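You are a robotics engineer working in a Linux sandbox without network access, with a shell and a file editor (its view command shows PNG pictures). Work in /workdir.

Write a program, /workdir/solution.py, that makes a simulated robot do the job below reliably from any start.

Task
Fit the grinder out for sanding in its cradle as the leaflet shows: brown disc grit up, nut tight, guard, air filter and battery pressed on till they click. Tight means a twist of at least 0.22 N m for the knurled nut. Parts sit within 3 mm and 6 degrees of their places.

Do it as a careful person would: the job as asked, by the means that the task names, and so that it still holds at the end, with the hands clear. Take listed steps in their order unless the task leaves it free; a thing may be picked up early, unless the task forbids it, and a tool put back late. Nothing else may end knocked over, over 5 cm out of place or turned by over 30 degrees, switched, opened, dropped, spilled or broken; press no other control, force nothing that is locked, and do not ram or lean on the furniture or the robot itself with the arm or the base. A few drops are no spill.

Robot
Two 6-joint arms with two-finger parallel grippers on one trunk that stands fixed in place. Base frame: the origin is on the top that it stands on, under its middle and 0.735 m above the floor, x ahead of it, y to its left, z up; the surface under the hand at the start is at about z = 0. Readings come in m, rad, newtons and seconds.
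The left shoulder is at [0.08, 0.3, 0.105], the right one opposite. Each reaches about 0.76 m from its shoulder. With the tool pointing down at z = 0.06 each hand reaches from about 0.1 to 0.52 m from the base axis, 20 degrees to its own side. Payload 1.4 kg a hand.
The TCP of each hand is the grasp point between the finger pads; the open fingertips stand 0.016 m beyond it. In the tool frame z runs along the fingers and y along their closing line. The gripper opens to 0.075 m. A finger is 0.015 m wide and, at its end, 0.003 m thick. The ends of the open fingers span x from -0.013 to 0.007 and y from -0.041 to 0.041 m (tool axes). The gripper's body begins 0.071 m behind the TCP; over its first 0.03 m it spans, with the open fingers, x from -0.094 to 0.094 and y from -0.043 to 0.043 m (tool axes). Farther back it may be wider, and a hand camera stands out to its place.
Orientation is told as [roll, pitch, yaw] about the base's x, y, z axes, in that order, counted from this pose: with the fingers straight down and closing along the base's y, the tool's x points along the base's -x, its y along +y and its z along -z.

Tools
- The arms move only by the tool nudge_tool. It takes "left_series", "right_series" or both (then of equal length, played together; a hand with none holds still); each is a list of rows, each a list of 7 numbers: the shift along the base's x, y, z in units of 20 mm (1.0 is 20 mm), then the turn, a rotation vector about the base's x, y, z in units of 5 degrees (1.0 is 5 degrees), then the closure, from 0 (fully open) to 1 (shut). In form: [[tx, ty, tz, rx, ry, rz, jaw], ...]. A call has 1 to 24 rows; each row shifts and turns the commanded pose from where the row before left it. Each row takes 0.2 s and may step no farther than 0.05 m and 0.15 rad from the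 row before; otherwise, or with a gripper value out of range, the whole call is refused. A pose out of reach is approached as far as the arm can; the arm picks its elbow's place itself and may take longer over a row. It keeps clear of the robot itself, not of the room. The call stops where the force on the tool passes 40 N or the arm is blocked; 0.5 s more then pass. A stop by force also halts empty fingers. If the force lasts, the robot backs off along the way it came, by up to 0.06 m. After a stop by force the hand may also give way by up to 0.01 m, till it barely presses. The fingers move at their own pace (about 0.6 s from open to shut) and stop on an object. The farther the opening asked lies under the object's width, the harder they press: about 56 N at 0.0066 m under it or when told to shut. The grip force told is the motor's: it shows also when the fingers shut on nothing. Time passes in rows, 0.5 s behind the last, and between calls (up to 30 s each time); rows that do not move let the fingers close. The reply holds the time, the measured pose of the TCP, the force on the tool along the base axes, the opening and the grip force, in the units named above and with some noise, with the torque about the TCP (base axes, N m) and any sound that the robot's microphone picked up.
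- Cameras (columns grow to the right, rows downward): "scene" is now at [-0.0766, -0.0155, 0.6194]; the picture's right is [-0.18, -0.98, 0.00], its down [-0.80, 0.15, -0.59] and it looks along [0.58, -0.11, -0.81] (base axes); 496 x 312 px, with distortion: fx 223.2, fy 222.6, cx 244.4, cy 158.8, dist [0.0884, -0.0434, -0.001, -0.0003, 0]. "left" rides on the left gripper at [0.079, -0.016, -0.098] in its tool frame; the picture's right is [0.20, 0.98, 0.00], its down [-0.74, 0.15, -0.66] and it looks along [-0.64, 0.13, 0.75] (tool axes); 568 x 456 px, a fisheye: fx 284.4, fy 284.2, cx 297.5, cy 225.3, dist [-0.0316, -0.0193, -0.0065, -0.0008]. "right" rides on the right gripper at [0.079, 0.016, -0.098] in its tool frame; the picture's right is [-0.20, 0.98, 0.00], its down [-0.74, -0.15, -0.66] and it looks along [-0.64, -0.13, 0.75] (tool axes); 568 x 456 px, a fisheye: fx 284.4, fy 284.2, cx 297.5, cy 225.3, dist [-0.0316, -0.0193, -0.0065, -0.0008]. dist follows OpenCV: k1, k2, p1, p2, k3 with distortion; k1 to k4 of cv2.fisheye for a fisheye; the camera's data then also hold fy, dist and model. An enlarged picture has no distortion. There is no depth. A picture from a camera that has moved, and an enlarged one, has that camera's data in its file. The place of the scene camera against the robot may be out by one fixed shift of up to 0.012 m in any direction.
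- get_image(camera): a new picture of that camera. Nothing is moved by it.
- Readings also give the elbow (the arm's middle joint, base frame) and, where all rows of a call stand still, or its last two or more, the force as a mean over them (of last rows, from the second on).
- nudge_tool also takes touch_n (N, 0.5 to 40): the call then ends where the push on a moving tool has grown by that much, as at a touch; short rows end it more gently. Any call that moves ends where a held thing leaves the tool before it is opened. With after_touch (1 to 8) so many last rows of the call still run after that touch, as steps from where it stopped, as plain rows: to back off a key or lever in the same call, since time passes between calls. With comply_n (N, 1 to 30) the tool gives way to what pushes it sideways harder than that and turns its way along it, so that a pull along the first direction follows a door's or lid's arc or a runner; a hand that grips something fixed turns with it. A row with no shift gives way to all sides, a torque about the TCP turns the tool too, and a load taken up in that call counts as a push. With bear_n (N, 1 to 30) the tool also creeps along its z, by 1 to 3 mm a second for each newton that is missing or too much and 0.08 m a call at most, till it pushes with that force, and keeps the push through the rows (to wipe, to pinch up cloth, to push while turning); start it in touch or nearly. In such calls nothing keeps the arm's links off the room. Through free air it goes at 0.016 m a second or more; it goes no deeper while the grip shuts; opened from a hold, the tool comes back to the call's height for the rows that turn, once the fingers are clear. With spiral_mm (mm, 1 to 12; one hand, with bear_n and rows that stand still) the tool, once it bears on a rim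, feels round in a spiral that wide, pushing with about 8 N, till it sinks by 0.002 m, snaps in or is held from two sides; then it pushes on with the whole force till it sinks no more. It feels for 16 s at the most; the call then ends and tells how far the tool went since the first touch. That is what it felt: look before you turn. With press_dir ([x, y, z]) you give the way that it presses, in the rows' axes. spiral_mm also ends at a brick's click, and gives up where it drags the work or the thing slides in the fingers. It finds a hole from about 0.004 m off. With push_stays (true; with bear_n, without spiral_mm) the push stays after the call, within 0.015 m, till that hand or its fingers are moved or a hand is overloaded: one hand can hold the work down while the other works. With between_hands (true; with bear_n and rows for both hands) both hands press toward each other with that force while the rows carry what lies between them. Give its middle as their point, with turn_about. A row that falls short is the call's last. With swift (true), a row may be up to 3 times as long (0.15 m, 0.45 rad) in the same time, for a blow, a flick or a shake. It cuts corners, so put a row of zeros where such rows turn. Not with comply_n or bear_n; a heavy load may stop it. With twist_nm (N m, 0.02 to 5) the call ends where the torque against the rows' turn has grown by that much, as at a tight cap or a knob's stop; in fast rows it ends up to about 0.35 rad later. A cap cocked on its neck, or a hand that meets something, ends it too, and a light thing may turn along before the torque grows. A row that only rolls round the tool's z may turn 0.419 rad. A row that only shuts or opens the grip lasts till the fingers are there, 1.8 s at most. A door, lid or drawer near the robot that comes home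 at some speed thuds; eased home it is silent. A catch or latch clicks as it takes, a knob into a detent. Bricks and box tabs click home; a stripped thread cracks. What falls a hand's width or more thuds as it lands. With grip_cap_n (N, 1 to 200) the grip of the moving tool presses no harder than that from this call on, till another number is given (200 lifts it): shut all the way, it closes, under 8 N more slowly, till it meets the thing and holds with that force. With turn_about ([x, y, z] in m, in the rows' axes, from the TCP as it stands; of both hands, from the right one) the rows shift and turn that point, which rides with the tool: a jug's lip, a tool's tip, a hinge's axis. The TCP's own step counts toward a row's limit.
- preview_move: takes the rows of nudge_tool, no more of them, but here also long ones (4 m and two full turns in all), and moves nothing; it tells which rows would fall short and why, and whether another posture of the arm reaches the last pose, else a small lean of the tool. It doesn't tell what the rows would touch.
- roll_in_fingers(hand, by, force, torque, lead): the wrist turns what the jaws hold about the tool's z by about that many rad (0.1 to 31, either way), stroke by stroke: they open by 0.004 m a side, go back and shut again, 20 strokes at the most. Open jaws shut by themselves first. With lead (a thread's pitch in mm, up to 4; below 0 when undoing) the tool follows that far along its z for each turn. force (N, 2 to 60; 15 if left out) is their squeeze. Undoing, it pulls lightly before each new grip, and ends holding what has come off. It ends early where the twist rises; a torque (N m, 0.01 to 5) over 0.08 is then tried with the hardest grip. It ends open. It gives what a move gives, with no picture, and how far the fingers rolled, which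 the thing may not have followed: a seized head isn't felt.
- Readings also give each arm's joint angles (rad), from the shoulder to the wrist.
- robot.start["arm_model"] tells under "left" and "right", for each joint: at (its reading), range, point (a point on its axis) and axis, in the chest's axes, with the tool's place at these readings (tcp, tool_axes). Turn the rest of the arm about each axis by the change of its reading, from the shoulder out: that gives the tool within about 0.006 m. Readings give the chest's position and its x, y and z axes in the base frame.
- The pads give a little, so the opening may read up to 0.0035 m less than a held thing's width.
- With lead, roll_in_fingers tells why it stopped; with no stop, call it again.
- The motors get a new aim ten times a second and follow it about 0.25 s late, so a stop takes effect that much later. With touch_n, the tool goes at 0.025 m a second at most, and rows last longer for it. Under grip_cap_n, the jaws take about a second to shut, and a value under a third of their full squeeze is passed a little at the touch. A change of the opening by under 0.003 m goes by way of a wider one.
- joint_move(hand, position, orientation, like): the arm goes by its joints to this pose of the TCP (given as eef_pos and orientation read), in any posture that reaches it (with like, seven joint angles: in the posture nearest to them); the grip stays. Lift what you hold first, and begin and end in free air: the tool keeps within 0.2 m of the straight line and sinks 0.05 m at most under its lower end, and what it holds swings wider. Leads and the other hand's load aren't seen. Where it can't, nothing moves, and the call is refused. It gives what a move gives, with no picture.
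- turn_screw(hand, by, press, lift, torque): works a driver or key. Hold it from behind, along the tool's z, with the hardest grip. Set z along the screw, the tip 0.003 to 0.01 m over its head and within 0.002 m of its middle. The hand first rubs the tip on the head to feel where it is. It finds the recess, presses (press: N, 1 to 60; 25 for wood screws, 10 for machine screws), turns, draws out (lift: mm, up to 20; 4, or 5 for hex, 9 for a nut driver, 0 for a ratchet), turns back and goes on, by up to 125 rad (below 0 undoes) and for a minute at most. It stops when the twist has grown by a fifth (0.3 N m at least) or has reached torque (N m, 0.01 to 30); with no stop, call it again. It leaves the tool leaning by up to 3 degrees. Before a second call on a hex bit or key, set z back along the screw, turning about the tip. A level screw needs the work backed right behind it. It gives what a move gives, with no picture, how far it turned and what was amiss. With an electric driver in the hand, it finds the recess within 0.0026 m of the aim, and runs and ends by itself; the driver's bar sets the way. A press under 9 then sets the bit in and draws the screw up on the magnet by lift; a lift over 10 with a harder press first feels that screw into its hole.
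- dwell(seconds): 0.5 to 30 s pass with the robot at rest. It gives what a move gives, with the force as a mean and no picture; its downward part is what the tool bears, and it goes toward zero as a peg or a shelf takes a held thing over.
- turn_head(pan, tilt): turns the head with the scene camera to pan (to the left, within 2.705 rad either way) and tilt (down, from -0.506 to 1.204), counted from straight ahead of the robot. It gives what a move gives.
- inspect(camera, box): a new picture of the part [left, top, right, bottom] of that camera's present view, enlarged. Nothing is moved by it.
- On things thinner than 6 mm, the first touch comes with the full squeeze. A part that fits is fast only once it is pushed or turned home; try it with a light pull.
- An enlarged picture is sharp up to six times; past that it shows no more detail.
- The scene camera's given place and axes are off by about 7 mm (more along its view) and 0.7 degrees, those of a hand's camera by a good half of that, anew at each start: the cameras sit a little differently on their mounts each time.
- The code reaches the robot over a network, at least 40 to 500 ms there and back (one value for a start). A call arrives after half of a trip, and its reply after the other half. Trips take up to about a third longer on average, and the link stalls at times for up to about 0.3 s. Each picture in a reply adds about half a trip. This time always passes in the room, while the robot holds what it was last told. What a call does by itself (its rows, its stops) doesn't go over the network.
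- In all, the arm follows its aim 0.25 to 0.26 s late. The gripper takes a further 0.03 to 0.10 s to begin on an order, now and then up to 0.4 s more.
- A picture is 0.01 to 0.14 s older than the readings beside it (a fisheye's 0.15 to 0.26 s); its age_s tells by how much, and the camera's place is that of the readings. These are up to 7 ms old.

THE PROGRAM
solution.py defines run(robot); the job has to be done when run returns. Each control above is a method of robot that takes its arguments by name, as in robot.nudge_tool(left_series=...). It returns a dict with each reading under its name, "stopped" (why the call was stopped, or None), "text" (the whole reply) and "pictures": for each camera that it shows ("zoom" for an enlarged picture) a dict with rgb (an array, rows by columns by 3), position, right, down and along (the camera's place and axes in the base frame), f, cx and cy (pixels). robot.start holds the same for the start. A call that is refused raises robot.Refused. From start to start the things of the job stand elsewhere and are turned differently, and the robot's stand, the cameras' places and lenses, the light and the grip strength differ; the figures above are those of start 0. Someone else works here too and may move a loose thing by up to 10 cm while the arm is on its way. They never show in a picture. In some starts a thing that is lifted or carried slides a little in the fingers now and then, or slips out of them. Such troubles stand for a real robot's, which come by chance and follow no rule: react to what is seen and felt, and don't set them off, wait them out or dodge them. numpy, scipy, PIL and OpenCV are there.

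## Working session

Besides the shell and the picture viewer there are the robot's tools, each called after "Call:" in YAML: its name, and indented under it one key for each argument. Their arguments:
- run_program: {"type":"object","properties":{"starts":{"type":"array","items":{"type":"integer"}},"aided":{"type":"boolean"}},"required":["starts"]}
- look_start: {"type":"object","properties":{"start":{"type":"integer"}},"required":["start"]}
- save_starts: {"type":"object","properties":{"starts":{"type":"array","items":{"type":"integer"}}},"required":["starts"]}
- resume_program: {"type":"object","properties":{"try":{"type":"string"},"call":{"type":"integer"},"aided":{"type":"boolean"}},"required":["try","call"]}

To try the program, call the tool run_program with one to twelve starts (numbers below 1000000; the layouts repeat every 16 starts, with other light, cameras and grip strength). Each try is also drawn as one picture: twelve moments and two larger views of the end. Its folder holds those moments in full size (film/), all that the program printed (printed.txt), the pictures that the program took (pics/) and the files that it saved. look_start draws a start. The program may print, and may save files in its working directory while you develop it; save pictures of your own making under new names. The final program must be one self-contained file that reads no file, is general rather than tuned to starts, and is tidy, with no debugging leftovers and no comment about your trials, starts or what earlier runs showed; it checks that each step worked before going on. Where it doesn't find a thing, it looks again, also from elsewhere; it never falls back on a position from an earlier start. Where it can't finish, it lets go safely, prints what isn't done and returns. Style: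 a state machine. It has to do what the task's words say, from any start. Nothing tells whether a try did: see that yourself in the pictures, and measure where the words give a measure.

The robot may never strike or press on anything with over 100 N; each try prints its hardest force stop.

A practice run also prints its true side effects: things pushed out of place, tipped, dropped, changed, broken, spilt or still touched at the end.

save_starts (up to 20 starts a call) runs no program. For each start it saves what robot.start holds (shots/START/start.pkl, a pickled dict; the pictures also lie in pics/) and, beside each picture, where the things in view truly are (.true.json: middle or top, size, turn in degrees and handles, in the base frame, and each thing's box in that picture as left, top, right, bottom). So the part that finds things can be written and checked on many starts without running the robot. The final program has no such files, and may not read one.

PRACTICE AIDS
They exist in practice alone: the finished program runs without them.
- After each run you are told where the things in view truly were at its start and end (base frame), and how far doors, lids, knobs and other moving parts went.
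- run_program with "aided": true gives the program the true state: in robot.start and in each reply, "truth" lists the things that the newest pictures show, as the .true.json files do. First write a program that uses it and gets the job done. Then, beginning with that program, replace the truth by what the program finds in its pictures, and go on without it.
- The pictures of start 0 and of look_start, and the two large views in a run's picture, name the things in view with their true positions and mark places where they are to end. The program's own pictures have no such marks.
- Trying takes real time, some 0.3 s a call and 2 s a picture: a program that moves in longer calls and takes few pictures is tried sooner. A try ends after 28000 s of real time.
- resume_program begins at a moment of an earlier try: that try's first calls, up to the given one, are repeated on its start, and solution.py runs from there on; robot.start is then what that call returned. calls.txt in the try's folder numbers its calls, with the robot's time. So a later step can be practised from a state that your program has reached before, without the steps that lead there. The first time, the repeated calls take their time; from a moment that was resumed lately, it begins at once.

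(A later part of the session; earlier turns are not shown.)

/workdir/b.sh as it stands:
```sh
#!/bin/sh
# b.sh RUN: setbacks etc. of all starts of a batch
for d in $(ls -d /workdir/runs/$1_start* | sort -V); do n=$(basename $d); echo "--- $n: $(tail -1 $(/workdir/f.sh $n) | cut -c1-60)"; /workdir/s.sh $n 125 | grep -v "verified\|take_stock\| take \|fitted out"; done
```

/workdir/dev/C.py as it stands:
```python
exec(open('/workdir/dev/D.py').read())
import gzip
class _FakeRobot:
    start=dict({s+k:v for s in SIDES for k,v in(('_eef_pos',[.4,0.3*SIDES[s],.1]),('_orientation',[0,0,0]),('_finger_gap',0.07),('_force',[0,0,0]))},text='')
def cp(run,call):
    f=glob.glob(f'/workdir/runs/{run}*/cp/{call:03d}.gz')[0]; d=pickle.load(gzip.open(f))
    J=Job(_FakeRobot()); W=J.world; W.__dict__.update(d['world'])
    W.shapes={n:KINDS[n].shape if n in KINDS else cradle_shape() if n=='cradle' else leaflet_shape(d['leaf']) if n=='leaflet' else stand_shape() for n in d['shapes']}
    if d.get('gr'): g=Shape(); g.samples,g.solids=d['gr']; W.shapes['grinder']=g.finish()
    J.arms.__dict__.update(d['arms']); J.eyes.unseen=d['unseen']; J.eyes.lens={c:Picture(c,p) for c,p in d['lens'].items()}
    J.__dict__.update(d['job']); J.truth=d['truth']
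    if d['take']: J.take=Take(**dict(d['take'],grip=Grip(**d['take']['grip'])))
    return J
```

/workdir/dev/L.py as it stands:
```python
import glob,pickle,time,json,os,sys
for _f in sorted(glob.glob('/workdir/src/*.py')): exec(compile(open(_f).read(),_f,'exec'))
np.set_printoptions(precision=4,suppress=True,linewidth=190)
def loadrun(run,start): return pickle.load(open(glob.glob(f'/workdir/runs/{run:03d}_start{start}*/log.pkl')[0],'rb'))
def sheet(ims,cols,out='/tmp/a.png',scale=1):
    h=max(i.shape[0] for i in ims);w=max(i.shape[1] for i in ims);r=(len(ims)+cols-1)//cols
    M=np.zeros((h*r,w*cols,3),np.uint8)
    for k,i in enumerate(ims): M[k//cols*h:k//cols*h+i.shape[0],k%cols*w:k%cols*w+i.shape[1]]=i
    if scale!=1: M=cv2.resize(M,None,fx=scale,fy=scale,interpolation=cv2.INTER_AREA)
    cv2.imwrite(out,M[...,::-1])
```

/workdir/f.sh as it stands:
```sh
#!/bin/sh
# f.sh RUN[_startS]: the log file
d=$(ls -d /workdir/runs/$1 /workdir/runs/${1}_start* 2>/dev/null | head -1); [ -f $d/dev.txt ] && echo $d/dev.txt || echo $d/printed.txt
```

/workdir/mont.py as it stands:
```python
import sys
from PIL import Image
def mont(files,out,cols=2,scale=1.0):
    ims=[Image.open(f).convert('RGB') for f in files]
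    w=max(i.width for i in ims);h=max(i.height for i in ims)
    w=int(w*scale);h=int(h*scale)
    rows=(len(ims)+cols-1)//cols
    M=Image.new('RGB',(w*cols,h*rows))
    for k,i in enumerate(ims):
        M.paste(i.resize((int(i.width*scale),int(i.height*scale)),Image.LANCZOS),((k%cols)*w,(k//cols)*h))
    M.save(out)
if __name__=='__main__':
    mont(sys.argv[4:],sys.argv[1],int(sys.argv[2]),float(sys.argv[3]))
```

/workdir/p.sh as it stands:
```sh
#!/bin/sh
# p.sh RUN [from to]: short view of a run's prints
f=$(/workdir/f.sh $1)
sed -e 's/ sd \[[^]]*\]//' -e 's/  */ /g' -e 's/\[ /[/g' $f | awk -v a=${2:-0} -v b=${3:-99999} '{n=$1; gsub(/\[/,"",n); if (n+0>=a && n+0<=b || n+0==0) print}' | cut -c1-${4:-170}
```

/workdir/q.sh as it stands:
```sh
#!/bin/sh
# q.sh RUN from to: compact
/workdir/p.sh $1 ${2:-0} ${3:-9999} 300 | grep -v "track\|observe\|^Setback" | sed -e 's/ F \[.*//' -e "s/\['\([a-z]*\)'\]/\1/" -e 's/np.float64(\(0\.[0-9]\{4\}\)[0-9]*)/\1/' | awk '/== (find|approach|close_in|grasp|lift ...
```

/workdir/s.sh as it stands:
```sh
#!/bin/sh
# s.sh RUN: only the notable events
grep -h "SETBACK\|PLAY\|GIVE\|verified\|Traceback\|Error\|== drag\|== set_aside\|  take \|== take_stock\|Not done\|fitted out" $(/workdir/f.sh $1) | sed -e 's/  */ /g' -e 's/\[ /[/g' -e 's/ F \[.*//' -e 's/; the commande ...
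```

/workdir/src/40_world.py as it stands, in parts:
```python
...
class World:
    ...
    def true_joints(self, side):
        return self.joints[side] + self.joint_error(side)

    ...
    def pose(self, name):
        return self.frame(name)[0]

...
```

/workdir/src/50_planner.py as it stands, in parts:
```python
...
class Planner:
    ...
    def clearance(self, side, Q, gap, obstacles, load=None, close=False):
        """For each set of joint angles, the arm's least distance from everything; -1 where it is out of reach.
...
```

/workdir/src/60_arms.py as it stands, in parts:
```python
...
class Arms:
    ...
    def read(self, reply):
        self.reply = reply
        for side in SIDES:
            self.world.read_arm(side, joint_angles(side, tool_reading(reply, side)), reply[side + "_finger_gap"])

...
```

Call:
run_program:
  starts: [0,7,8,11,12,13,14,15]
  aided: true

```text
start 0: the program ran to its end; ended at 670 s after 275 calls; force stops 0; side effects: none; picture: runs/034_start0/film.png
truly, at the start (base frame, m): steel flange middle [0.204, 0.011, 0.004], turned 80.0 degrees; red backing pad middle [0.28, 0.14, 0.069], turned -90.0 degrees; brown sanding disc middle [0.42, 0.14, 0.061], turned -90.0 degrees; black guard middle [0.282, -0.467, 0.027], turned 73.0 degrees; knurled nut middle [0.416, 0.071, 0.007], turned -121.0 degrees; orange air filter middle [0.123, -0.175, 0.022], turned 45.0 degrees; battery pack middle [0.272, -0.17, 0.05], turned -176.0 degrees; blue sanding disc middle [0.36, 0.27, 0.061], turned -90.0 degrees; cordless grinder middle [0.411, -0.106, 0.096], turned -90.0 degrees; torch middle [0.67, 0.34, 0.022], turned -102.0 degrees; leaflet middle [0.66, -0.058, 0.133], turned -89.0 degrees; lid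 middle [0.67, -0.57, 0.153], turned -80.0 degrees; penetrating oil can middle [0.67, -0.57, 0.081], turned -80.0 degrees
truly, at the end (base frame, m): red backing pad middle [0.36, -0.009, 0.143], turned -75.0 degrees; brown sanding disc middle [0.359, -0.009, 0.153], turned -134.0 degrees; black guard middle [0.36, -0.021, 0.132], turned -90.0 degrees; knurled nut middle [0.36, -0.01, 0.168], turned -178.0 degrees; orange air filter middle [0.359, -0.162, 0.08], turned -90.0 degrees; battery pack middle [0.359, -0.252, 0.078], turned -90.0 degrees; blue sanding disc middle [0.36, 0.27, 0.061], turned -90.0 degrees; lid middle [0.67, -0.57, 0.153], turned -80.0 degrees
Setback: the knurled nut is no longer where it was.
The grinder is fitted out for sanding.

start 7: the program ran to its end; ended at 632 s after 275 calls; force stops 0; side effects: none; picture: runs/034_start7/film.png
truly, at the start (base frame, m): steel flange middle [0.346, 0.186, 0.004], turned -5.0 degrees; red backing pad middle [0.28, 0.24, 0.069], turned -90.0 degrees; brown sanding disc middle [0.42, 0.24, 0.061], turned -90.0 degrees; black guard middle [0.256, -0.306, 0.027], turned 89.0 degrees; knurled nut middle [0.492, -0.063, 0.007], turned 174.0 degrees; orange air filter middle [0.261, -0.116, 0.022], turned -46.0 degrees; battery pack middle [0.393, -0.411, 0.05], turned 170.0 degrees; blue sanding disc middle [0.36, 0.37, 0.061], turned -90.0 degrees; cordless grinder middle [0.411, -0.006, 0.096], turned -90.0 degrees; torch middle [0.67, 0.44, 0.022], turned -102.0 degrees; lid middle [0.67, -0.47, 0.153], turned -80.0 degrees; penetrating oil can middle [0.67, -0.47, 0.081], turned -80.0 degrees; leaflet middle [0.647, -0.002, 0.133], turned -90.0 degrees
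truly, at the end (base frame, m): red backing pad middle [0.36, 0.09, 0.143], turned -101.0 degrees; brown sanding disc middle [0.359, 0.091, 0.153], turned -135.0 degrees; black guard middle [0.36, 0.079, 0.132], turned -90.0 degrees; knurled nut middle [0.357, 0.094, 0.168], turned 28.0 degrees; orange air filter middle [0.36, -0.062, 0.08], turned 90.0 degrees; battery pack middle [0.36, -0.152, 0.078], turned -89.0 degrees; blue sanding disc middle [0.36, 0.37, 0.061], turned -90.0 degrees; lid middle [0.67, -0.47, 0.153], turned -80.0 degrees; penetrating oil can middle [0.67, -0.47, 0.081], turned -80.0 degrees
The grinder is fitted out for sanding.

start 8: the program ran to its end; ended at 646 s after 257 calls; force stops 0; side effects: none; picture: runs/034_start8/film.png
truly, at the start (base frame, m): steel flange middle [0.245, 0.145, 0.004], turned -68.0 degrees; red backing pad middle [0.28, 0.24, 0.069], turned -90.0 degrees; brown sanding disc middle [0.42, 0.24, 0.061], turned -90.0 degrees; black guard middle [0.256, -0.237, 0.027], turned -147.0 degrees; knurled nut middle [0.486, 0.088, 0.007], turned 169.0 degrees; orange air filter middle [0.385, -0.252, 0.022], turned 146.0 degrees; battery pack middle [0.515, -0.236, 0.05], turned 176.0 degrees; blue sanding disc middle [0.36, 0.37, 0.061], turned -90.0 degrees; cordless grinder middle [0.411, -0.006, 0.096], turned -90.0 degrees; torch middle [0.67, 0.44, 0.022], turned -102.0 degrees; lid middle [0.67, -0.47, 0.153], turned -80.0 degrees; penetrating oil can middle [0.67, -0.47, 0.081], turned -80.0 degrees; leaflet middle [0.661, -0.019, 0.133], turned -89.0 degrees
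truly, at the end (base frame, m): red backing pad middle [0.36, 0.09, 0.143], turned -89.0 degrees; brown sanding disc middle [0.359, 0.091, 0.153], turned -134.0 degrees; black guard middle [0.36, 0.079, 0.132], turned -89.0 degrees; knurled nut middle [0.36, 0.09, 0.168], turned 47.0 degrees; orange air filter middle [0.36, -0.062, 0.08], turned -90.0 degrees; battery pack middle [0.36, -0.152, 0.078], turned -90.0 degrees; blue sanding disc middle [0.36, 0.37, 0.061], turned -90.0 degrees; lid middle [0.67, -0.47, 0.153], turned -80.0 degrees; penetrating oil can middle [0.67, -0.47, 0.081], turned -80.0 degrees
Setback: no clear way was found.
Setback: no clear way was found.
The grinder is fitted out for sanding.

start 11: the program ran to its end; ended at 672 s after 302 calls; force stops 0; side effects: none; picture: runs/034_start11/film.png
truly, at the start (base frame, m): steel flange middle [0.296, -0.198, 0.004], turned 159.0 degrees; red backing pad middle [0.28, 0.29, 0.069], turned -90.0 degrees; brown sanding disc middle [0.42, 0.29, 0.061], turned -90.0 degrees; black guard middle [0.213, -0.313, 0.027], turned 72.0 degrees; knurled nut middle [0.21, 0.049, 0.007], turned -42.0 degrees; orange air filter middle [0.217, -0.164, 0.022], turned -76.0 degrees; battery pack middle [0.476, -0.143, 0.05], turned -49.0 degrees; blue sanding disc middle [0.36, 0.42, 0.061], turned -90.0 degrees; cordless grinder middle [0.411, 0.044, 0.096], turned -90.0 degrees; lid middle [0.67, -0.42, 0.153], turned -80.0 degrees; penetrating oil can middle [0.67, -0.42, 0.081], turned -80.0 degrees; torch middle [0.67, 0.49, 0.022], turned -102.0 degrees; leaflet middle [0.635, 0.014, 0.133], turned -92.0 degrees
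truly, at the end (base frame, m): red backing pad middle [0.359, 0.14, 0.143], turned -101.0 degrees; brown sanding disc middle [0.359, 0.141, 0.153], turned -133.0 degrees; black guard middle [0.36, 0.129, 0.132], turned -89.0 degrees; knurled nut middle [0.36, 0.141, 0.168], turned -90.0 degrees; orange air filter middle [0.36, -0.011, 0.08], turned -90.0 degrees; battery pack middle [0.36, -0.101, 0.078], turned -89.0 degrees; blue sanding disc middle [0.36, 0.42, 0.061], turned -90.0 degrees; lid middle [0.67, -0.42, 0.153], turned -80.0 degrees; penetrating oil can middle [0.67, -0.42, 0.081], turned -80.0 degrees
Setback: the guard has less room than it seemed.
Setback: the battery does not go on.
The grinder is fitted out for sanding.

start 12: the program ran to its end; ended at 809 s after 328 calls; force stops 0; side effects: none; picture: runs/034_start12/film.png
truly, at the start (base frame, m): steel flange middle [0.097, 0.07, 0.004], turned -26.0 degrees; red backing pad middle [0.28, 0.24, 0.069], turned -90.0 degrees; brown sanding disc middle [0.42, 0.24, 0.061], turned -90.0 degrees; black guard middle [0.28, -0.272, 0.027], turned 137.0 degrees; knurled nut middle [0.272, -0.019, 0.007], turned 124.0 degrees; orange air filter middle [0.417, -0.274, 0.022], turned -17.0 degrees; battery pack middle [0.503, -0.194, 0.05], turned -141.0 degrees; blue sanding disc middle [0.36, 0.37, 0.061], turned -90.0 degrees; cordless grinder middle [0.411, -0.006, 0.096], turned -90.0 degrees; torch middle [0.67, 0.44, 0.022], turned -102.0 degrees; lid middle [0.67, -0.47, 0.153], turned -80.0 degrees; penetrating oil can middle [0.67, -0.47, 0.081], turned -80.0 degrees; leaflet middle [0.658, -0.048, 0.133], turned -89.0 degrees
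truly, at the end (base frame, m): red backing pad middle [0.359, 0.091, 0.143], turned -90.0 degrees; brown sanding disc middle [0.359, 0.091, 0.153], turned -134.0 degrees; black guard middle [0.359, 0.079, 0.132], turned -90.0 degrees; knurled nut middle [0.359, 0.09, 0.168], turned -55.0 degrees; orange air filter middle [0.36, -0.062, 0.08], turned 90.0 degrees; battery pack middle [0.36, -0.152, 0.078], turned -90.0 degrees; blue sanding disc middle [0.36, 0.37, 0.061], turned -90.0 degrees; lid middle [0.67, -0.47, 0.153], turned -80.0 degrees
Setback: the guard is no longer where it was.
Setback: the steel flange is not in the hand.
Setback: the flange was not found.
Setback: the steel flange is no longer where it was.
Setback: the steel flange cannot be gripped where it lies.
Setback: the flange was not found.
Setback: the flange was not found.
Setback: the flange was not found.
The grinder is fitted out for sanding.

start 13: the program ran to its end; ended at 620 s after 279 calls; force stops 0; side effects: none; picture: runs/034_start13/film.png
truly, at the start (base frame, m): steel flange middle [0.173, 0.08, 0.004], turned -133.0 degrees; red backing pad middle [0.28, 0.24, 0.069], turned -90.0 degrees; brown sanding disc middle [0.42, 0.24, 0.061], turned -90.0 degrees; black guard middle [0.134, -0.172, 0.027], turned -97.0 degrees; knurled nut middle [0.356, -0.3, 0.007], turned 121.0 degrees; orange air filter middle [0.457, -0.182, 0.022], turned 104.0 degrees; battery pack middle [0.234, -0.042, 0.05], turned 46.0 degrees; blue sanding disc middle [0.36, 0.37, 0.061], turned -90.0 degrees; cordless grinder middle [0.411, -0.006, 0.096], turned -90.0 degrees; torch middle [0.67, 0.44, 0.022], turned -102.0 degrees; lid middle [0.67, -0.47,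 0.153], turned -80.0 degrees; penetrating oil can middle [0.67, -0.47, 0.081], turned -80.0 degrees; leaflet middle [0.646, 0.069, 0.133], turned -85.0 degrees
truly, at the end (base frame, m): red backing pad middle [0.359, 0.09, 0.143], turned -86.0 degrees; brown sanding disc middle [0.359, 0.091, 0.153], turned -133.0 degrees; black guard middle [0.36, 0.079, 0.132], turned -90.0 degrees; knurled nut middle [0.36, 0.09, 0.168], turned 45.0 degrees; orange air filter middle [0.36, -0.062, 0.08], turned 90.0 degrees; battery pack middle [0.36, -0.152, 0.078], turned -89.0 degrees; blue sanding disc middle [0.36, 0.37, 0.061], turned -90.0 degrees; lid middle [0.67, -0.47, 0.153], turned -80.0 degrees
The grinder is fitted out for sanding.

start 14: the program ran to its end; ended at 745 s after 293 calls; force stops 0; side effects: none; picture: runs/034_start14/film.png
truly, at the start (base frame, m): steel flange middle [0.327, 0.106, 0.004], turned 154.0 degrees; red backing pad middle [0.28, 0.04, 0.069], turned -90.0 degrees; brown sanding disc middle [0.42, 0.04, 0.061], turned -90.0 degrees; black guard middle [0.12, -0.499, 0.027], turned -108.0 degrees; knurled nut middle [0.308, -0.49, 0.007], turned -45.0 degrees; orange air filter middle [0.172, -0.166, 0.022], turned -70.0 degrees; battery pack middle [0.491, -0.495, 0.05], turned 96.0 degrees; blue sanding disc middle [0.36, 0.17, 0.061], turned -90.0 degrees; torch middle [0.67, 0.24, 0.022], turned -102.0 degrees
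truly, at the end (base frame, m): red backing pad middle [0.358, -0.11, 0.143], turned -89.0 degrees; brown sanding disc middle [0.358, -0.109, 0.153], turned -43.0 degrees; black guard middle [0.359, -0.121, 0.132], turned -89.0 degrees; knurled nut middle [0.359, -0.11, 0.168], turned -139.0 degrees; orange air filter middle [0.36, -0.262, 0.08], turned 90.0 degrees; battery pack middle [0.361, -0.351, 0.078], turned -89.0 degrees; cordless grinder middle [0.41, -0.206, 0.096], turned -90.0 degrees; blue sanding disc middle [0.361, 0.169, 0.061], turned -94.0 degrees; lid middle [0.67, -0.67, 0.153], turned -80.0 degrees
The grinder is fitted out for sanding.

start 15: the program ran to its end; ended at 681 s after 290 calls; force stops 0; side effects: none; picture: runs/034_start15/film.png
truly, at the start (base frame, m): steel flange middle [0.202, -0.085, 0.004], turned -5.0 degrees; red backing pad middle [0.28, 0.04, 0.069], turned -90.0 degrees; brown sanding disc middle [0.42, 0.04, 0.061], turned -90.0 degrees; black guard middle [0.154, -0.553, 0.027], turned -124.0 degrees; knurled nut middle [0.315, -0.44, 0.007], turned 158.0 degrees; orange air filter middle [0.173, -0.379, 0.022], turned 148.0 degrees; battery pack middle [0.434, -0.576, 0.05], turned -59.0 degrees; blue sanding disc middle [0.36, 0.17, 0.061], turned -90.0 degrees; torch middle [0.67, 0.24, 0.022], turned -102.0 degrees
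truly, at the end (base frame, m): red backing pad middle [0.358, -0.109, 0.143], turned -87.0 degrees; brown sanding disc middle [0.358, -0.11, 0.153], turned -58.0 degrees; black guard middle [0.359, -0.121, 0.132], turned -90.0 degrees; knurled nut middle [0.359, -0.11, 0.168], turned 49.0 degrees; orange air filter middle [0.359, -0.262, 0.08], turned 90.0 degrees; battery pack middle [0.36, -0.352, 0.078], turned -89.0 degrees; cordless grinder middle [0.41, -0.206, 0.096], turned -90.0 degrees; blue sanding disc middle [0.36, 0.17, 0.061], turned -90.0 degrees; lid middle [0.67, -0.67, 0.153], turned -80.0 degrees
Setback: the air filter did not click.
Setback: the battery has less room than it seemed.
The grinder is fitted out for sanding.
```

```bash
cd /workdir; ./b.sh 034
```

```text
--- 034_start0: [275  793s] == finish [] right 
[143 420s] == drag ['nut'] left TRUE [416. 71. 7.] z0 tilt 0 yaw -121.0 gap 0.0
[151 454s] SETBACK the knurled nut is no longer where it was
[233 672s] == set_aside ['battery'] right TRUE [242. -177. 90.] z38 tilt 3 yaw -176.0 gap 61.6
--- 034_start7: [275  782s] == finish [] right 
[19 59s] == set_aside ['guard'] right TRUE [254. -305. 82.] z52 tilt 2 yaw 87.0 gap 3.4
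[65 207s] == drag ['flange'] left TRUE [346. 186. 4.] z0 tilt 0 yaw -5.0 gap 0.0
--- 034_start8: [257  796s] == finish [] right 
[159 471s] SETBACK no clear way was found
[161 482s] SETBACK no clear way was found
--- 034_start11: [302  877s] == finish [] right 
[12 46s] SETBACK the guard has less room than it seemed
[21 69s] == set_aside ['guard'] right TRUE [216. -317. 79.] z50 tilt 1 yaw 81.0 gap 4.6
[274 790s] SETBACK the battery does not go on
--- 034_start12: [328  950s] == finish [] right 
[13 47s] SETBACK the guard is no longer where it was
[76 220s] SETBACK the steel flange is not in the hand
[88 258s] SETBACK the flange was not found
[107 316s] SETBACK the steel flange is no longer where it was
[113 338s] SETBACK the steel flange cannot be gripped where it lies
[119 363s] SETBACK the flange was not found
[138 421s] SETBACK the flange was not found
[158 475s] SETBACK the flange was not found
[158 475s] GIVE UP flange
--- 034_start13: [279  774s] == finish [] right 
[20 62s] == set_aside ['guard'] right TRUE [139. -168. 82.] z54 tilt 1 yaw -101.0 gap 2.0
[241 661s] == set_aside ['battery'] right TRUE [229. -50. 95.] z44 tilt 3 yaw 46.0 gap 61.6
--- 034_start14: [293  969s] == finish [] right 
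[62 211s] == drag ['flange'] left TRUE [327. 106. 4.] z0 tilt 0 yaw 154.0 gap 0.0
[248 791s] == set_aside ['battery'] right TRUE [486. -491. 92.] z40 tilt 3 yaw 97.0 gap 61.6
--- 034_start15: [290  899s] == finish [] right 
[213 665s] SETBACK the air filter did not click
[238 747s] SETBACK the battery has less room than it seemed
[247 767s] == set_aside ['battery'] right TRUE [427. -570. 91.] z39 tilt 3 yaw -59.0 gap 61.8
```

```bash
cd /workdir; ./p.sh 034_start12 62 160 160 | grep -v "settle miss\|observe .* \(grinder\|cradle\|pad\|disc\|nut\|filter\|battery\)" | head -70; cat dev/f.py
```

```text
[0 0s] == survey ['guard'] left TRUE [280. -272. 27.] z0 tilt 0 yaw 137.0 gap 75.0 F [-0.4 0. -0.5]
[0 2s] observe left left q0.86 n102 d [0.9 -3.5 -0.6] [-0.1 0.2 0.1]
[0 4s] observe right right q0.84 n102 d [2.4 -1.6 0.9] [0.4 0. -0. ]
[64 186s] track scene grinder q0.72 n329 d [-0. -0.2 -0. ] [-0.2 -0.1 -0. ]
[64 187s] track scene flange q0.50 n49 d [1.2 4.4 0.3] [0.2 -0.5 0.4]
[65 190s] track right grinder q0.69 n280 d [-1.9 -3.1 0.5] [-0.5 0.5 -0. ]
[65 190s] track right flange q0.69 n102 d [-0.1 -0.1 -0. ] [0.1 0.3 -0.1]
[65 190s] seat off [-0.8 -4.4 64.4] lean 0.5 yaw 135.8 TRUE [355. 90. 194.] z190 tilt 1 yaw -130.0 gap 36.7 F [-4.1 -5.1 -5. ]
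[65 190s] == align ['flange'] right off [-0.8 -4.4 64.4] lean 0.5 yaw 135.8 TRUE [355. 90. 194.] z190 tilt 1 yaw -130.0 gap 36.7 F [-4.1 -5.1 -5. ]
[67 195s] track right grinder q0.71 n248 d [-1.1 1.4 1.5] [0.1 0.4 -0.3]
[67 196s] track right flange q0.69 n102 d [-0. -0.1 0. ] [0. 0.1 -0. ]
[68 197s] track scene grinder q0.73 n256 d [-0. -0. 0.] [-0.1 -0. -0. ]
[68 197s] track scene flange q0.66 n20 d [0.1 -0. 0. ] [0. -0. -0.]
[68 197s] seat off [-0.1 -0.4 46.8] lean 0.5 yaw 135.0 TRUE [359. 90. 176.] z172 tilt 0 yaw -130.0 gap 36.7 F [4.5 6.7 3. ]
[70 203s] track right grinder q0.74 n228 d [-0.4 0.4 0.3] [0. 0.2 -0.2]
[70 203s] track right flange q0.70 n102 d [-0. -0. -0.] [0. 0.1 -0. ]
[70 203s] seat off [-0.5 -0.5 44.2] lean 0.2 yaw 135.1 TRUE [359. 90. 174.] z170 tilt 0 yaw -130.0 gap 36.7 F [4.4 5.2 2.7]
[70 203s] == insert ['flange'] right off [-0.5 -0.5 44.2] lean 0.2 yaw 135.1 TRUE [359. 90. 174.] z170 tilt 0 yaw -130.0 gap 36.7 F [4.4 5.2 2.7]
[72 209s] track right grinder q0.75 n175 d [0.1 0.5 0.7] [0.1 0.1 -0.1]
[72 209s] track right flange q0.77 n92 d [0. -0. -0.1] [-0. -0. 0.]
[73 211s] track scene grinder q0.74 n218 d [-0. -0. 0.] [-0.1 -0. -0. ]
[73 211s] track scene flange q0.82 n15 d [-0.3 0. 0. ] [0. 0.1 0. ]
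[73 211s] seat off [-0.2 1. 26.3] lean 0.3 yaw 134.6 TRUE [361. 90. 156.] z152 tilt 0 yaw -131.0 gap 36.7 F [3.4 6.3 2.8]
[75 219s] track right grinder q0.82 n69 d [-0.5 -0.5 0.9] [-0. 0.1 0. ]
[75 219s] track right flange q0.00 n0 d [0. 0. 0.] [0. 0. 0.]
[76 220s] track scene grinder q0.78 n179 d [0. -0.1 0.1] [-0. -0. 0.]
[76 220s] track scene flange q0.00 n0 d [0. 0. 0.] [0. 0. 0.]
[76 220s] SETBACK the steel flange is not in the hand
[76 221s] == take_stock ['flange'] right off [-0. 1. 1.2] lean 0.1 yaw 135.0 TRUE [361. 90. 131.] z127 tilt 0 yaw -130.0 gap 36.7 F [4.1 6.1 2. ]
[77 223s] track right flange q0.00 n0 d [0. 0. 0.] [0. 0. 0.]
[78 225s] PLAY None ["right hand out of reach, approached as far as the arm can: row 1 (row 1: the arm can't take that pose from this posture; short by 0.0 m an
[79 227s] == find ['flange'] right TRUE [361. 90. 130.] z126 tilt 0 yaw -130.0 gap 41.6 F [1.2 0.4 -2.8]
[80 227s] renewed {'hand': 'right', 'position': [0.3536, 0.0695, 0.2005], 'like': [0.915, 0.339, 0.0, 1.232, 0.88, 1.642, 0.105], 'orientation': [0.016, -0.693,
[88 258s] SETBACK the flange was not found
[88 258s] == take_stock ['flange'] left TRUE [361. 90. 130.] z126 tilt 0 yaw -130.0 gap 75.0 F [3.2 0. 2.4]
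[88 258s] == find ['flange'] left TRUE [361. 90. 130.] z126 tilt 0 yaw -130.0 gap 75.0 F [3.2 0. 2.4]
[104 298s] observe right flange q0.78 n16 d [14.4 9.3 2.3] [-0. -0.2 -0. ]
[104 298s] == approach ['flange'] right TRUE [361. 90. 130.] z126 tilt 0 yaw -130.0 gap 74.8 F [1.9 0.6 2. ]
[107 316s] observe right flange q0.20 n88 d [0. 0. 0.] [0. 0. 0.]
[107 316s] track right flange q0.31 n85 d [0. 0. 0.] [0. 0. 0.]
[107 316s] SETBACK the steel flange is no longer where it was
[107 316s] == take_stock ['flange'] right TRUE [361. 90. 130.] z126 tilt 0 yaw -130.0 gap 0.0 F [-1. -1. 2.2]
[109 321s] == find ['flange'] right TRUE [361. 90. 130.] z126 tilt 0 yaw -130.0 gap 5.8 F [0. 1.4 -2.9]
[113 337s] observe right flange q0.64 n104 d [9. -38.1 -0.8] [-0.1 -0.1 -0. ]
[113 337s] == approach ['flange'] right TRUE [361. 90. 130.] z126 tilt 0 yaw -130.0 gap 75.1 F [-0.6 -0.7 1.7]
[113 338s] SETBACK the steel flange cannot be gripped where it lies
[113 338s] == take_stock ['flange'] right TRUE [361. 90. 130.] z126 tilt 0 yaw -130.0 gap 75.1 F [-0.6 -0.7 1.7]
[113 338s] == find ['flange'] right TRUE [361. 90. 130.] z126 tilt 0 yaw -130.0 gap 75.1 F [-0.6 -0.7 1.7]
[119 363s] SETBACK the flange was not found
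[119 363s] == take_stock ['flange'] left TRUE [361. 90. 130.] z126 tilt 0 yaw -130.0 gap 75.0 F [-3.3 -0.8 -3.2]
[119 363s] == find ['flange'] left TRUE [361. 90. 130.] z126 tilt 0 yaw -130.0 gap 75.0 F [-3.3 -0.8 -3.2]
[138 421s] SETBACK the flange was not found
[138 421s] == take_stock ['flange'] left TRUE [361. 90. 130.] z126 tilt 0 yaw -130.0 gap 75.0 F [-4.4 -4.2 -3.3]
[138 421s] == find ['flange'] left TRUE [361. 90. 130.] z126 tilt 0 yaw -130.0 gap 75.0 F [-4.4 -4.2 -3.3]
[158 475s] SETBACK the flange was not found
[158 475s] == give_up ['flange'] left TRUE [361. 90. 130.] z126 tilt 0 yaw -130.0 gap 75.0 F [-5.8 -2.8 -4.4]
[158 475s] GIVE UP flange
[158 476s] == find ['pad'] left TRUE [280. 240. 69.] z60 tilt 0 yaw -90.0 gap 75.0 F [-5.8 -2.8 -4.4]
[158 476s] == approach ['pad'] left TRUE [280. 240. 69.] z60 tilt 0 yaw -90.0 gap 75.0 F [-5.8 -2.8 -4.4]
[160 484s] track left pad q0.83 n125 d [-0.1 -0. 0. ] [-0. -0. 0.]
[160 484s] == close_in ['pad'] left TRUE [280. 240. 69.] z60 tilt 0 yaw -90.0 gap 35.7 F [0.3 0.2 2.4]
exec(open('/workdir/dev/L.py').read())
L=loadrun(int(sys.argv[1]),int(sys.argv[2])); last={}
for i,(n,k,d) in enumerate(L):
    for t in d.get('truth') or []:
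        if any(w in t['name'] for w in sys.argv[3].split(',')):
            v=(tuple(t['centre']),t.get('tilt'),t['yaw'])
            if last.get(t['name'])!=v: print(i,n,t['name'],v)
            last[t['name']]=v
```

View /workdir/runs/034_start12/film.png

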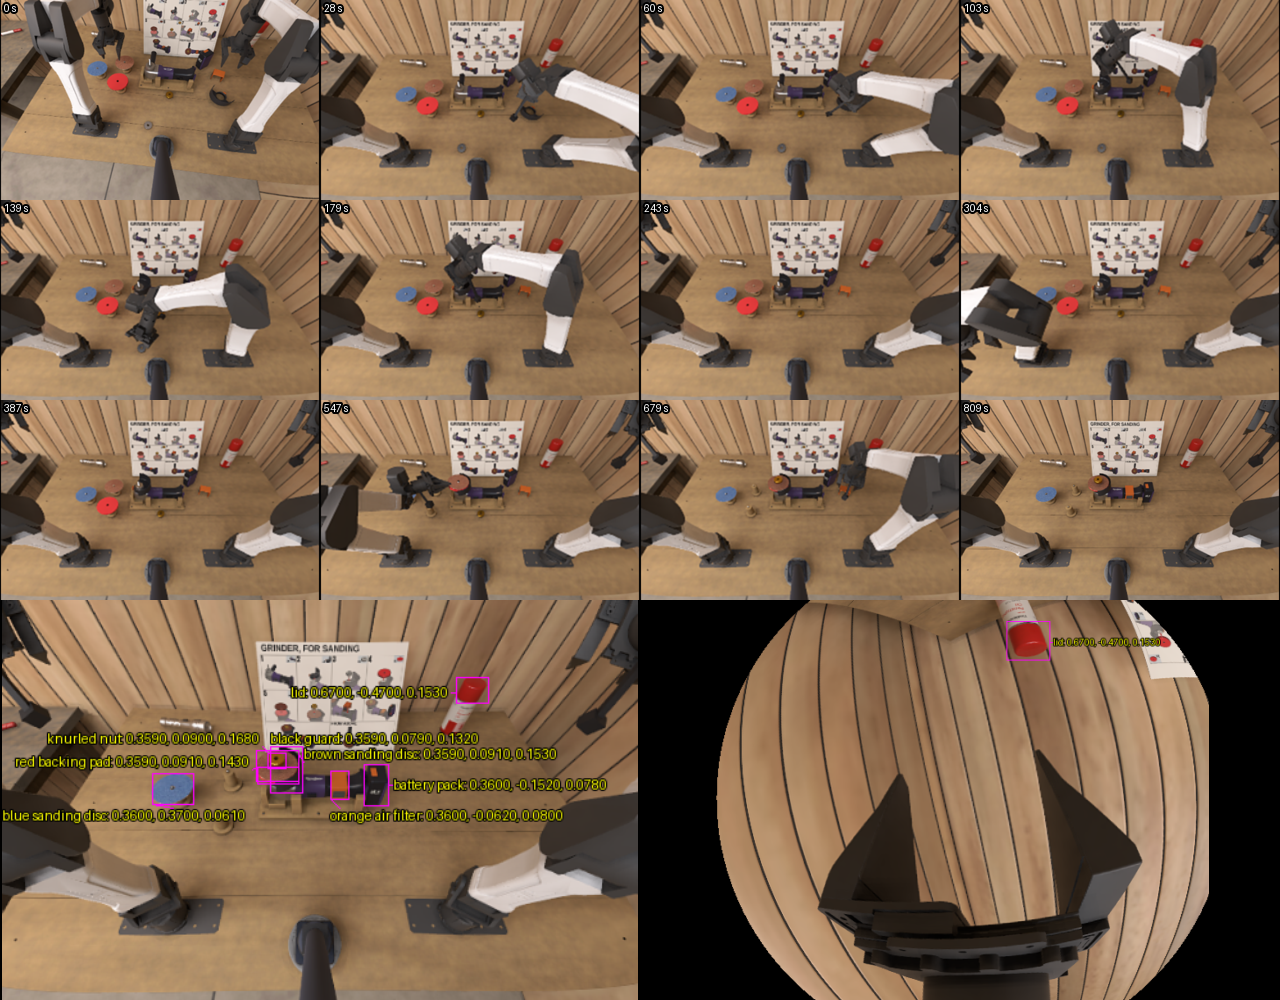

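```bash
cd /workdir; sed -i 's/_start{start}\*\/log/_start{start}\/log/' dev/L.py; ./p.sh 034_start11 262 280 160 | grep -v "^\[0 " | grep -v "observe"; echo; ./p.sh 033_start9 303 322 160 | grep -v "^\[0 "| grep -v "observe"
```

```text
[262 736s] settle miss [1.6 1.9 2.8]
[263 744s] settle miss [1.7 1.7 2.4]
[264 746s] track right grinder q0.77 n163 d [1.5 0.8 -1.3] [-0.2 -0.1 -0. ]
[264 746s] track right battery q0.67 n217 d [-0.2 -0.9 -0. ] [-0.5 0.1 -0.1]
[264 746s] seat off [-4.4 0.9 78.5] lean 1.0 yaw -0.3 TRUE [360. -97. 156.] z105 tilt 1 yaw -90.0 gap 43.9 F [1.6 4.4 5.5]
[264 746s] == insert ['battery'] right off [-4.4 0.9 78.5] lean 1.0 yaw -0.3 TRUE [360. -97. 156.] z105 tilt 1 yaw -90.0 gap 43.9 F [1.6 4.4 5.5]
[266 756s] track right grinder q0.74 n195 d [0.3 -0.8 -1.3] [-0.1 -0. 0.1]
[266 756s] track right battery q0.71 n217 d [-1. -2.8 0.2] [-1.9 0.6 -0.4]
[267 758s] track scene grinder q0.79 n142 d [-0.6 -0.4 0.3] [0.1 0. 0. ]
[267 758s] track scene battery q0.72 n138 d [0.3 0.2 0.2] [0.1 -0.2 -0.3]
[267 758s] seat off [-4.7 1.3 78. ] lean 2.7 yaw -0.1 TRUE [360. -99. 155.] z104 tilt 3 yaw -90.0 gap 43.9 F [-1.1 2.2 12.3]
[269 769s] track right grinder q0.75 n187 d [-1.4 -1.7 -0.2] [-0.2 0.1 0.2]
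[269 769s] track right battery q0.70 n218 d [-0.6 -5.1 0.3] [-3. 0.4 0. ]
[270 771s] track scene grinder q0.79 n142 d [-0.1 -0.2 0.2] [0. 0. 0.]
[270 771s] track scene battery q0.73 n134 d [0.4 0. 0.2] [0.1 -0.1 -0.3]
[270 771s] seat off [-5.7 3.5 78.2] lean 2.5 yaw -0.1 TRUE [364. -98. 155.] z104 tilt 3 yaw -90.0 gap 43.9 F [2. 0.8 12.1]
[273 788s] track right grinder q0.76 n198 d [0.5 -0.2 -0.8] [-0.1 -0. -0. ]
[273 788s] track right battery q0.72 n220 d [0.2 -5.9 0.3] [-3.7 -0. -0.1]
[274 790s] track scene grinder q0.78 n144 d [-0. -0.1 0.2] [0. 0. 0.]
[274 790s] track scene battery q0.74 n127 d [0.3 0.2 0. ] [0.2 -0.3 -0.2]
[274 790s] seat off [-5.5 4.1 78.4] lean 2.0 yaw 0.0 TRUE [364. -97. 155.] z104 tilt 2 yaw -89.0 gap 43.9 F [1.7 2. 11.2]
[274 790s] SETBACK the battery does not go on
[274 790s] == take_stock ['battery'] right off [-5.5 4.1 78.4] lean 2.0 yaw 0.0 TRUE [364. -97. 155.] z104 tilt 2 yaw -89.0 gap 43.9 F [1.7 2. 11.2]
[275 793s] track right battery q0.68 n223 d [-0. -0.1 -0. ] [-0.1 0. 0. ]
[276 798s] == carry ['battery'] right off [-4.2 5.3 80. ] lean 1.4 yaw -0.2 TRUE [365. -98. 156.] z105 tilt 1 yaw -90.0 gap 43.9 F [-3.9 -4.2 -6.7]
[278 801s] track scene grinder q0.80 n182 d [-0. -0.1 0.1] [0. -0. 0.]
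[278 801s] track scene battery q0.73 n119 d [1.9 -1.6 -1.1] [-0.2 -0.2 -0.1]
[279 803s] track right grinder q0.68 n245 d [-0.1 -0.2 0.3] [0.1 -0. 0.2]
[279 803s] track right battery q0.69 n223 d [0. -0.1 -0. ] [-0.1 -0. 0. ]
[279 803s] seat off [13.9 -6.1 83.1] lean 3.4 yaw -0.8 TRUE [356. -113. 159.] z107 tilt 3 yaw -90.0 gap 43.9 F [-1.1 -2.6 -7.8]
[279 803s] == align ['battery'] right off [13.9 -6.1 83.1] lean 3.4 yaw -0.8 TRUE [356. -113. 159.] z107 tilt 3 yaw -90.0 gap 43.9 F [-1.1 -2.6 -7.8]

Setback: the steel flange is no longer where it was.
[303 895s] settle miss [1.7 -1.3 1.3]
[304 898s] settle miss [0.6 -0.8 -1.7]
[305 902s] settle miss [-2.3 2. 3.7]
[306 906s] settle miss [-0.5 1.5 3.6]
[307 908s] track right grinder q0.70 n190 d [2.5 2.5 -0.9] [0.2 -0.2 -0.2]
[307 908s] track right battery q0.60 n248 d [-0.1 -0.1 -0. ] [-0.1 0.1 0.1]
[307 909s] seat off [-4.6 -1.5 78.8] lean 0.8 yaw 0.3 TRUE [357. -148. 156.] z106 tilt 1 yaw -90.0 gap 43.6 F [2.3 4.2 3.5]
[307 909s] == insert ['battery'] right off [-4.6 -1.5 78.8] lean 0.8 yaw 0.3 TRUE [357. -148. 156.] z106 tilt 1 yaw -90.0 gap 43.6 F [2.3 4.2 3.5]
[309 917s] track right grinder q0.71 n193 d [0.7 0.3 -0.9] [-0. -0.1 -0. ]
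[309 917s] track right battery q0.61 n219 d [-1.1 -3. 0.1] [-1.9 0.7 -0.2]
[310 920s] track scene grinder q0.77 n185 d [-0. -0.1 -0. ] [0. 0. -0.]
[310 920s] track scene battery q0.67 n143 d [0.6 -0.1 0.4] [0.3 -0.2 -0.5]
[310 920s] seat off [-4.3 -0.8 78.4] lean 2.6 yaw -0.3 TRUE [357. -149. 155.] z104 tilt 2 yaw -90.0 gap 43.6 F [-0.2 1.6 11. ]
[312 930s] track right grinder q0.74 n184 d [-1.2 -1.6 0. ] [-0. 0.1 0.2]
[312 930s] track right battery q0.61 n219 d [-1. -4.6 0.3] [-2.7 0.6 0.5]
[313 933s] track scene grinder q0.77 n185 d [-0. -0. -0.] [0. -0. -0.]
[313 933s] track scene battery q0.66 n141 d [0.6 -0.1 0.5] [0.1 -0.2 -0.7]
[313 933s] seat off [-4.7 -0.4 78.6] lean 2.4 yaw 0.4 TRUE [359. -149. 155.] z104 tilt 2 yaw -90.0 gap 43.6 F [0.3 -1.2 7.7]
[316 948s] track right grinder q0.70 n201 d [0.1 -0.3 -0.6] [-0.1 0. 0. ]
[316 948s] track right battery q0.62 n222 d [-0.1 -3.9 -0.1] [-2.6 0.1 0.4]
[317 951s] track scene grinder q0.77 n205 d [-0. -0. 0.] [0. -0. 0.]
[317 951s] track scene battery q0.67 n135 d [0.4 0.2 0.1] [0.2 -0.2 -0.7]
[317 951s] seat off [-6. 6.1 79.1] lean 2.6 yaw -0.3 TRUE [364. -147. 156.] z104 tilt 3 yaw -90.0 gap 43.6 F [2.2 0.4 10.7]
[317 951s] SETBACK the battery does not go on
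Setback: the battery does not go on.
[317 951s] == take_stock ['battery'] right off [-6. 6.1 79.1] lean 2.6 yaw -0.3 TRUE [364. -147. 156.] z104 tilt 3 yaw -90.0 gap 43.6 F [2.2 0.4 10.7]
[318 954s] track right battery q0.57 n220 d [-0.6 -0.2 0. ] [-0.1 0.4 0.6]
[319 957s] == carry ['battery'] right off [-1.7 3.2 81.2] lean 1.6 yaw -0.1 TRUE [361. -152. 157.] z106 tilt 1 yaw -91.0 gap 43.6 F [-3.8 -4.1 -8.3]
[321 960s] track scene grinder q0.77 n250 d [-0. -0. 0.] [-0. -0. 0.]
[321 960s] track scene battery q0.74 n138 d [1.5 -1.2 -1.4] [-0.2 -0.5 -0.7]
[322 962s] track right grinder q0.74 n237 d [0.5 1.8 -0.9] [0. -0. -0.1]
[322 962s] track right battery q0.61 n220 d [-0.2 -0.2 -0.2] [-0.4 0.1 0.7]
[322 962s] seat off [2.4 0.7 95.5] lean 0.6 yaw -0.3 TRUE [360. -154. 172.] z121 tilt 1 yaw -91.0 gap 43.6 F [-3.7 -4.6 -9.3]
[322 962s] == align ['battery'] right off [2.4 0.7 95.5] lean 0.6 yaw -0.3 TRUE [360. -154. 172.] z121 tilt 1 yaw -91.0 gap 43.6 F [-3.7 -4.6 -9.3]
The grinder is fitted out for sanding.
```

```bash
cd /workdir; ./q.sh 034_start15 196 232 150 | grep -v "^\[0 "; python3 dev/f.py 34 14 blue; python3 dev/f.py 34 15 filter | sed -n 8,30p
```

```text
[196 607s] seat off [-0.4 -0.4 45.1] lean 0.4 yaw -0.0 TRUE [359. -261. 126.] z104 tilt 0 yaw 90.0 gap 56.2
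[196 607s] insert filter right
[199 616s] seat off [-0.5 -0.1 30. ] lean 0.6 yaw -0.4 TRUE [360. -261. 110.] z88 tilt 0 yaw 90.0 gap 56.2
[202 626s] seat off [-2.5 0.2 2.5] lean 0.3 yaw -0.3 TRUE [360. -259. 83.] z60 tilt 1 yaw 90.0 gap 56.2
[202 626s] press filter right
[213 665s] seat off [-3.2 -0.9 14.7] lean 0.6 yaw -0.3 TRUE [359. -259. 95.] z73 tilt 1 yaw 90.0 gap 56.2
[213 665s] SETBACK the air filter did not click
[213 665s] == take_stock filter right off [-3.2 -0.9 14.7] lean 0.6 yaw -0.3 TRUE [359. -259. 95.] z73 tilt 1 yaw 90.0 gap 56.2
[215 673s] == carry filter right off [-3.5 -4.5 61.2] lean 1.1 yaw -0.3 TRUE [355. -258. 142.] z119 tilt 1 yaw 90.0 gap 56.2
[218 679s] seat off [-0.8 4.2 66.7] lean 3.6 yaw 0.4 TRUE [362. -261. 147.] z123 tilt 4 yaw 91.0 gap 56.2
[218 679s] align filter right
[221 686s] seat off [1.3 -4.1 54.6] lean 0.6 yaw -0.3 TRUE [355. -263. 135.] z113 tilt 0 yaw 90.0 gap 56.2
[222 689s] settle miss [0.9 -0.5 -1.3]
[223 693s] settle miss [-0.1 -0.2 0.1]
[224 695s] seat off [0.1 -0.7 45.6] lean 0.0 yaw 0.1 TRUE [359. -262. 126.] z104 tilt 1 yaw 90.0 gap 56.2
[224 696s] insert filter right
[227 704s] seat off [-0.4 -0.2 30.9] lean 0.1 yaw -0.1 TRUE [359. -261. 111.] z89 tilt 1 yaw 90.0 gap 56.2
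[230 717s] seat off [-0.2 -0.1 1. ] lean 0.4 yaw -0.2 TRUE [360. -261. 81.] z59 tilt 0 yaw 90.0 gap 56.2
[230 717s] press filter right
[231 723s] PLAY None ['heard: snap']
[232 728s] release filter right
0 start blue sanding disc ((0.36, 0.17, 0.061), 0, -90.0)
62 nudge_tool blue sanding disc ((0.36, 0.17, 0.063), 8, -89.0)
63 nudge_tool blue sanding disc ((0.361, 0.169, 0.061), 0, -94.0)
192 inspect orange air filter ((0.357, -0.261, 0.137), 0, 90.0)
194 nudge_tool orange air filter ((0.36, -0.262, 0.125), 0, 90.0)
195 nudge_tool orange air filter ((0.359, -0.261, 0.126), 0, 90.0)
197 nudge_tool orange air filter ((0.36, -0.261, 0.111), 0, 90.0)
199 inspect orange air filter ((0.36, -0.261, 0.11), 0, 90.0)
200 nudge_tool orange air filter ((0.36, -0.259, 0.083), 1, 90.0)
203 nudge_tool orange air filter ((0.359, -0.259, 0.08), 0, 90.0)
204 nudge_tool orange air filter ((0.359, -0.259, 0.08), 1, 90.0)
209 nudge_tool orange air filter ((0.359, -0.259, 0.08), 0, 90.0)
210 nudge_tool orange air filter ((0.359, -0.259, 0.08), 1, 90.0)
211 nudge_tool orange air filter ((0.359, -0.259, 0.095), 1, 90.0)
215 nudge_tool orange air filter ((0.355, -0.258, 0.142), 1, 90.0)
216 nudge_tool orange air filter ((0.361, -0.261, 0.147), 4, 91.0)
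217 inspect orange air filter ((0.362, -0.261, 0.147), 4, 91.0)
219 nudge_tool orange air filter ((0.355, -0.263, 0.135), 0, 90.0)
222 nudge_tool orange air filter ((0.359, -0.262, 0.125), 0, 90.0)
223 nudge_tool orange air filter ((0.359, -0.262, 0.126), 1, 90.0)
225 nudge_tool orange air filter ((0.359, -0.261, 0.112), 1, 90.0)
226 inspect orange air filter ((0.359, -0.261, 0.111), 1, 90.0)
228 nudge_tool orange air filter ((0.36, -0.261, 0.082), 0, 90.0)
229 inspect orange air filter ((0.36, -0.261, 0.081), 0, 90.0)
231 nudge_tool orange air filter ((0.359, -0.262, 0.08), 0, 90.0)
```

```bash
cd /workdir; sed -i "s|glob.glob(f'/workdir/runs/{run}\*/cp/{call:03d}.gz')\[0\]|(glob.glob(f'/workdir/runs/{run}/cp/{call:03d}.gz')+glob.glob(f'/workdir/runs/{run}*/cp/{call:03d}.gz'))[0]|" dev/C.py; ./q.sh 034_start14 50 75 150 | grep -v "^\[0 "; ls runs/034_start14/cp | sed -n 10,18p | tr '\n' ' '; python3 - <<'E'
exec(open('dev/C.py').read())
J=cp('034_start14',62); W=J.world; t=J.take
print(t.side,t.ease,t.score,t.slide[[1,-1]])
for n in W.shapes:
    c=J.planner.clearance(t.side,W.true_joints(t.side)[None],0,[(W.shapes[n],W.pose(n))],close=True)
    if c<0.02: print(n,c,W.pose(n)[:3,3])
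E
python3 mont.py /tmp/a.png 3 0.7 runs/034_start14/ov/05[5-9].jpg runs/034_start14/ov/06*.jpg
```

```text
[50 171s] PLAY None ['heard: snap']
[51 173s] release guard right
[54 179s] verify guard right
[56 183s] on_seat ('scene', 0.1049) True off [0.1 0.2 0.1] lean 0.5 yaw 0.5 TRUE [360. -122. 132.] z105 tilt 0 yaw -90.0 gap 17.1
[56 183s] verified
[56 183s] find flange right
[56 184s] approach flange right
[58 202s] close_in flange left
[61 208s] settle miss [0.1 0.8 -0.2]
[62 211s] take left shift 0.22 miss [0.3 1.2 1.6]
[62 211s] == drag flange left TRUE [327. 106. 4.] z0 tilt 0 yaw 154.0 gap 0.0
[68 235s] approach flange left
[73 250s] close_in flange right
051.gz 054.gz 056.gz 058.gz 062.gz 068.gz 073.gz 079.gz 080.gz left 0.23309233159943032 0.22281867606329894 [[ 0.      0.      0.      0.      0.      0.    ]
 [-0.067   0.0385  0.      0.0443 -0.0445  0.0446]]
pad [0.0092] [0.2845 0.0353 0.0599]
blue disc [-0.0014] [0.3668 0.1642 0.0602]
blue disc stand [0.0138] [0.3669 0.1642 0.0002]
disc [0.0196] [0.4238 0.0334 0.0597]
flange [-0.0082] [ 0.3328  0.1005 -0.0002]
```

```bash
cd /workdir; ./p.sh 034_start8 150 168 150 | grep -v "^\[0 \|observe\|track"; ./p.sh 034_start0 143 160 150 | grep -v "^\[0 \|observe .* \(grinder\|cradle\|pad\|disc\|filter\|battery\)"
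```

```text
[152 453s] == close_in ['nut'] left TRUE [486. 88. 7.] z0 tilt 0 yaw 169.0 gap 56.0 F [-0.4 0.6 2.2]
[155 459s] settle miss [0.2 -0.3 1.3]
[156 461s] take left direct 0.49 miss [-0.2 1. -0.6]
[156 461s] == grasp ['nut'] left TRUE [486. 88. 7.] z0 tilt 0 yaw 169.0 gap 55.7 F [-1.4 3.4 5.6]
[157 463s] == lift ['nut'] left TRUE [486. 88. 7.] z0 tilt 0 yaw 169.0 gap 38.5 F [-1. 2. 5.3]
[159 470s] == carry ['nut'] left TRUE [485. 114. 46.] z39 tilt 2 yaw 168.0 gap 38.5 F [0.5 -0.4 -4.4]
[159 471s] SETBACK no clear way was found
[159 471s] == take_stock ['nut'] left TRUE [485. 114. 46.] z39 tilt 2 yaw 168.0 gap 38.5 F [0.5 -0.4 -4.4]
[161 480s] == carry ['nut'] left TRUE [483. 119. 58.] z49 tilt 3 yaw 169.0 gap 38.5 F [0.6 0.5 -6.1]
[161 482s] SETBACK no clear way was found
[161 482s] == take_stock ['nut'] left TRUE [483. 119. 58.] z49 tilt 3 yaw 169.0 gap 38.5 F [0.6 0.5 -6.1]
[163 494s] == carry ['nut'] left TRUE [487. 123. 82.] z74 tilt 2 yaw 169.0 gap 38.1 F [-0.8 0.6 -4.4]
[166 503s] seat off [-2.3 0.8 38.9] lean 1.4 yaw -179.5 TRUE [362. 91. 200.] z193 tilt 1 yaw 169.0 gap 38.1 F [6.5 0.5 2.9]
[166 503s] == align ['nut'] left off [-2.3 0.8 38.9] lean 1.4 yaw -179.5 TRUE [362. 91. 200.] z193 tilt 1 yaw 169.0 gap 38.1 F [6.5 0.5 2.9]
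[143 420s] take left shift 0.86 miss [0.4 0.5 -0.3]
[143 420s] == drag ['nut'] left TRUE [416. 71. 7.] z0 tilt 0 yaw -121.0 gap 0.0 F [0.7 -0.7 4.8]
[149 447s] == approach ['nut'] left TRUE [445. 67. 7.] z0 tilt 0 yaw -119.0 gap 0.0 F [-8.1 3.6 -2.6]
[151 454s] observe left nut q0.11 n120 d [0. 0. 0.] [0. 0. 0.]
[151 454s] track left nut q0.19 n120 d [0. 0. 0.] [0. 0. 0.]
[151 454s] SETBACK the knurled nut is no longer where it was
[151 454s] == take_stock ['nut'] left TRUE [445. 67. 7.] z0 tilt 0 yaw -119.0 gap 55.5 F [8.8 -3.5 1.9]
[153 458s] == find ['nut'] left TRUE [445. 67. 7.] z0 tilt 0 yaw -119.0 gap 60.7 F [-1.1 1.1 -3.4]
[155 464s] observe scene nut q0.77 n131 d [2.2 1.1 -0.1] [0. 0.1 -0. ]
[155 464s] == approach ['nut'] left TRUE [445. 67. 7.] z0 tilt 0 yaw -119.0 gap 60.7 F [3.1 0.4 4.5]
[158 473s] observe left nut q0.78 n131 d [0.2 -0.4 -1. ] [0. 0.1 -0. ]
[158 473s] track left nut q0.80 n131 d [-0.1 -0.4 -0.4] [0.1 0. -0. ]
[158 473s] == close_in ['nut'] left TRUE [445. 67. 7.] z0 tilt 0 yaw -119.0 gap 55.7 F [-1.8 1.9 2.1]
[160 478s] track left nut q0.75 n123 d [-0.6 -1.3 -0.1] [0. 0. -0.2]
```

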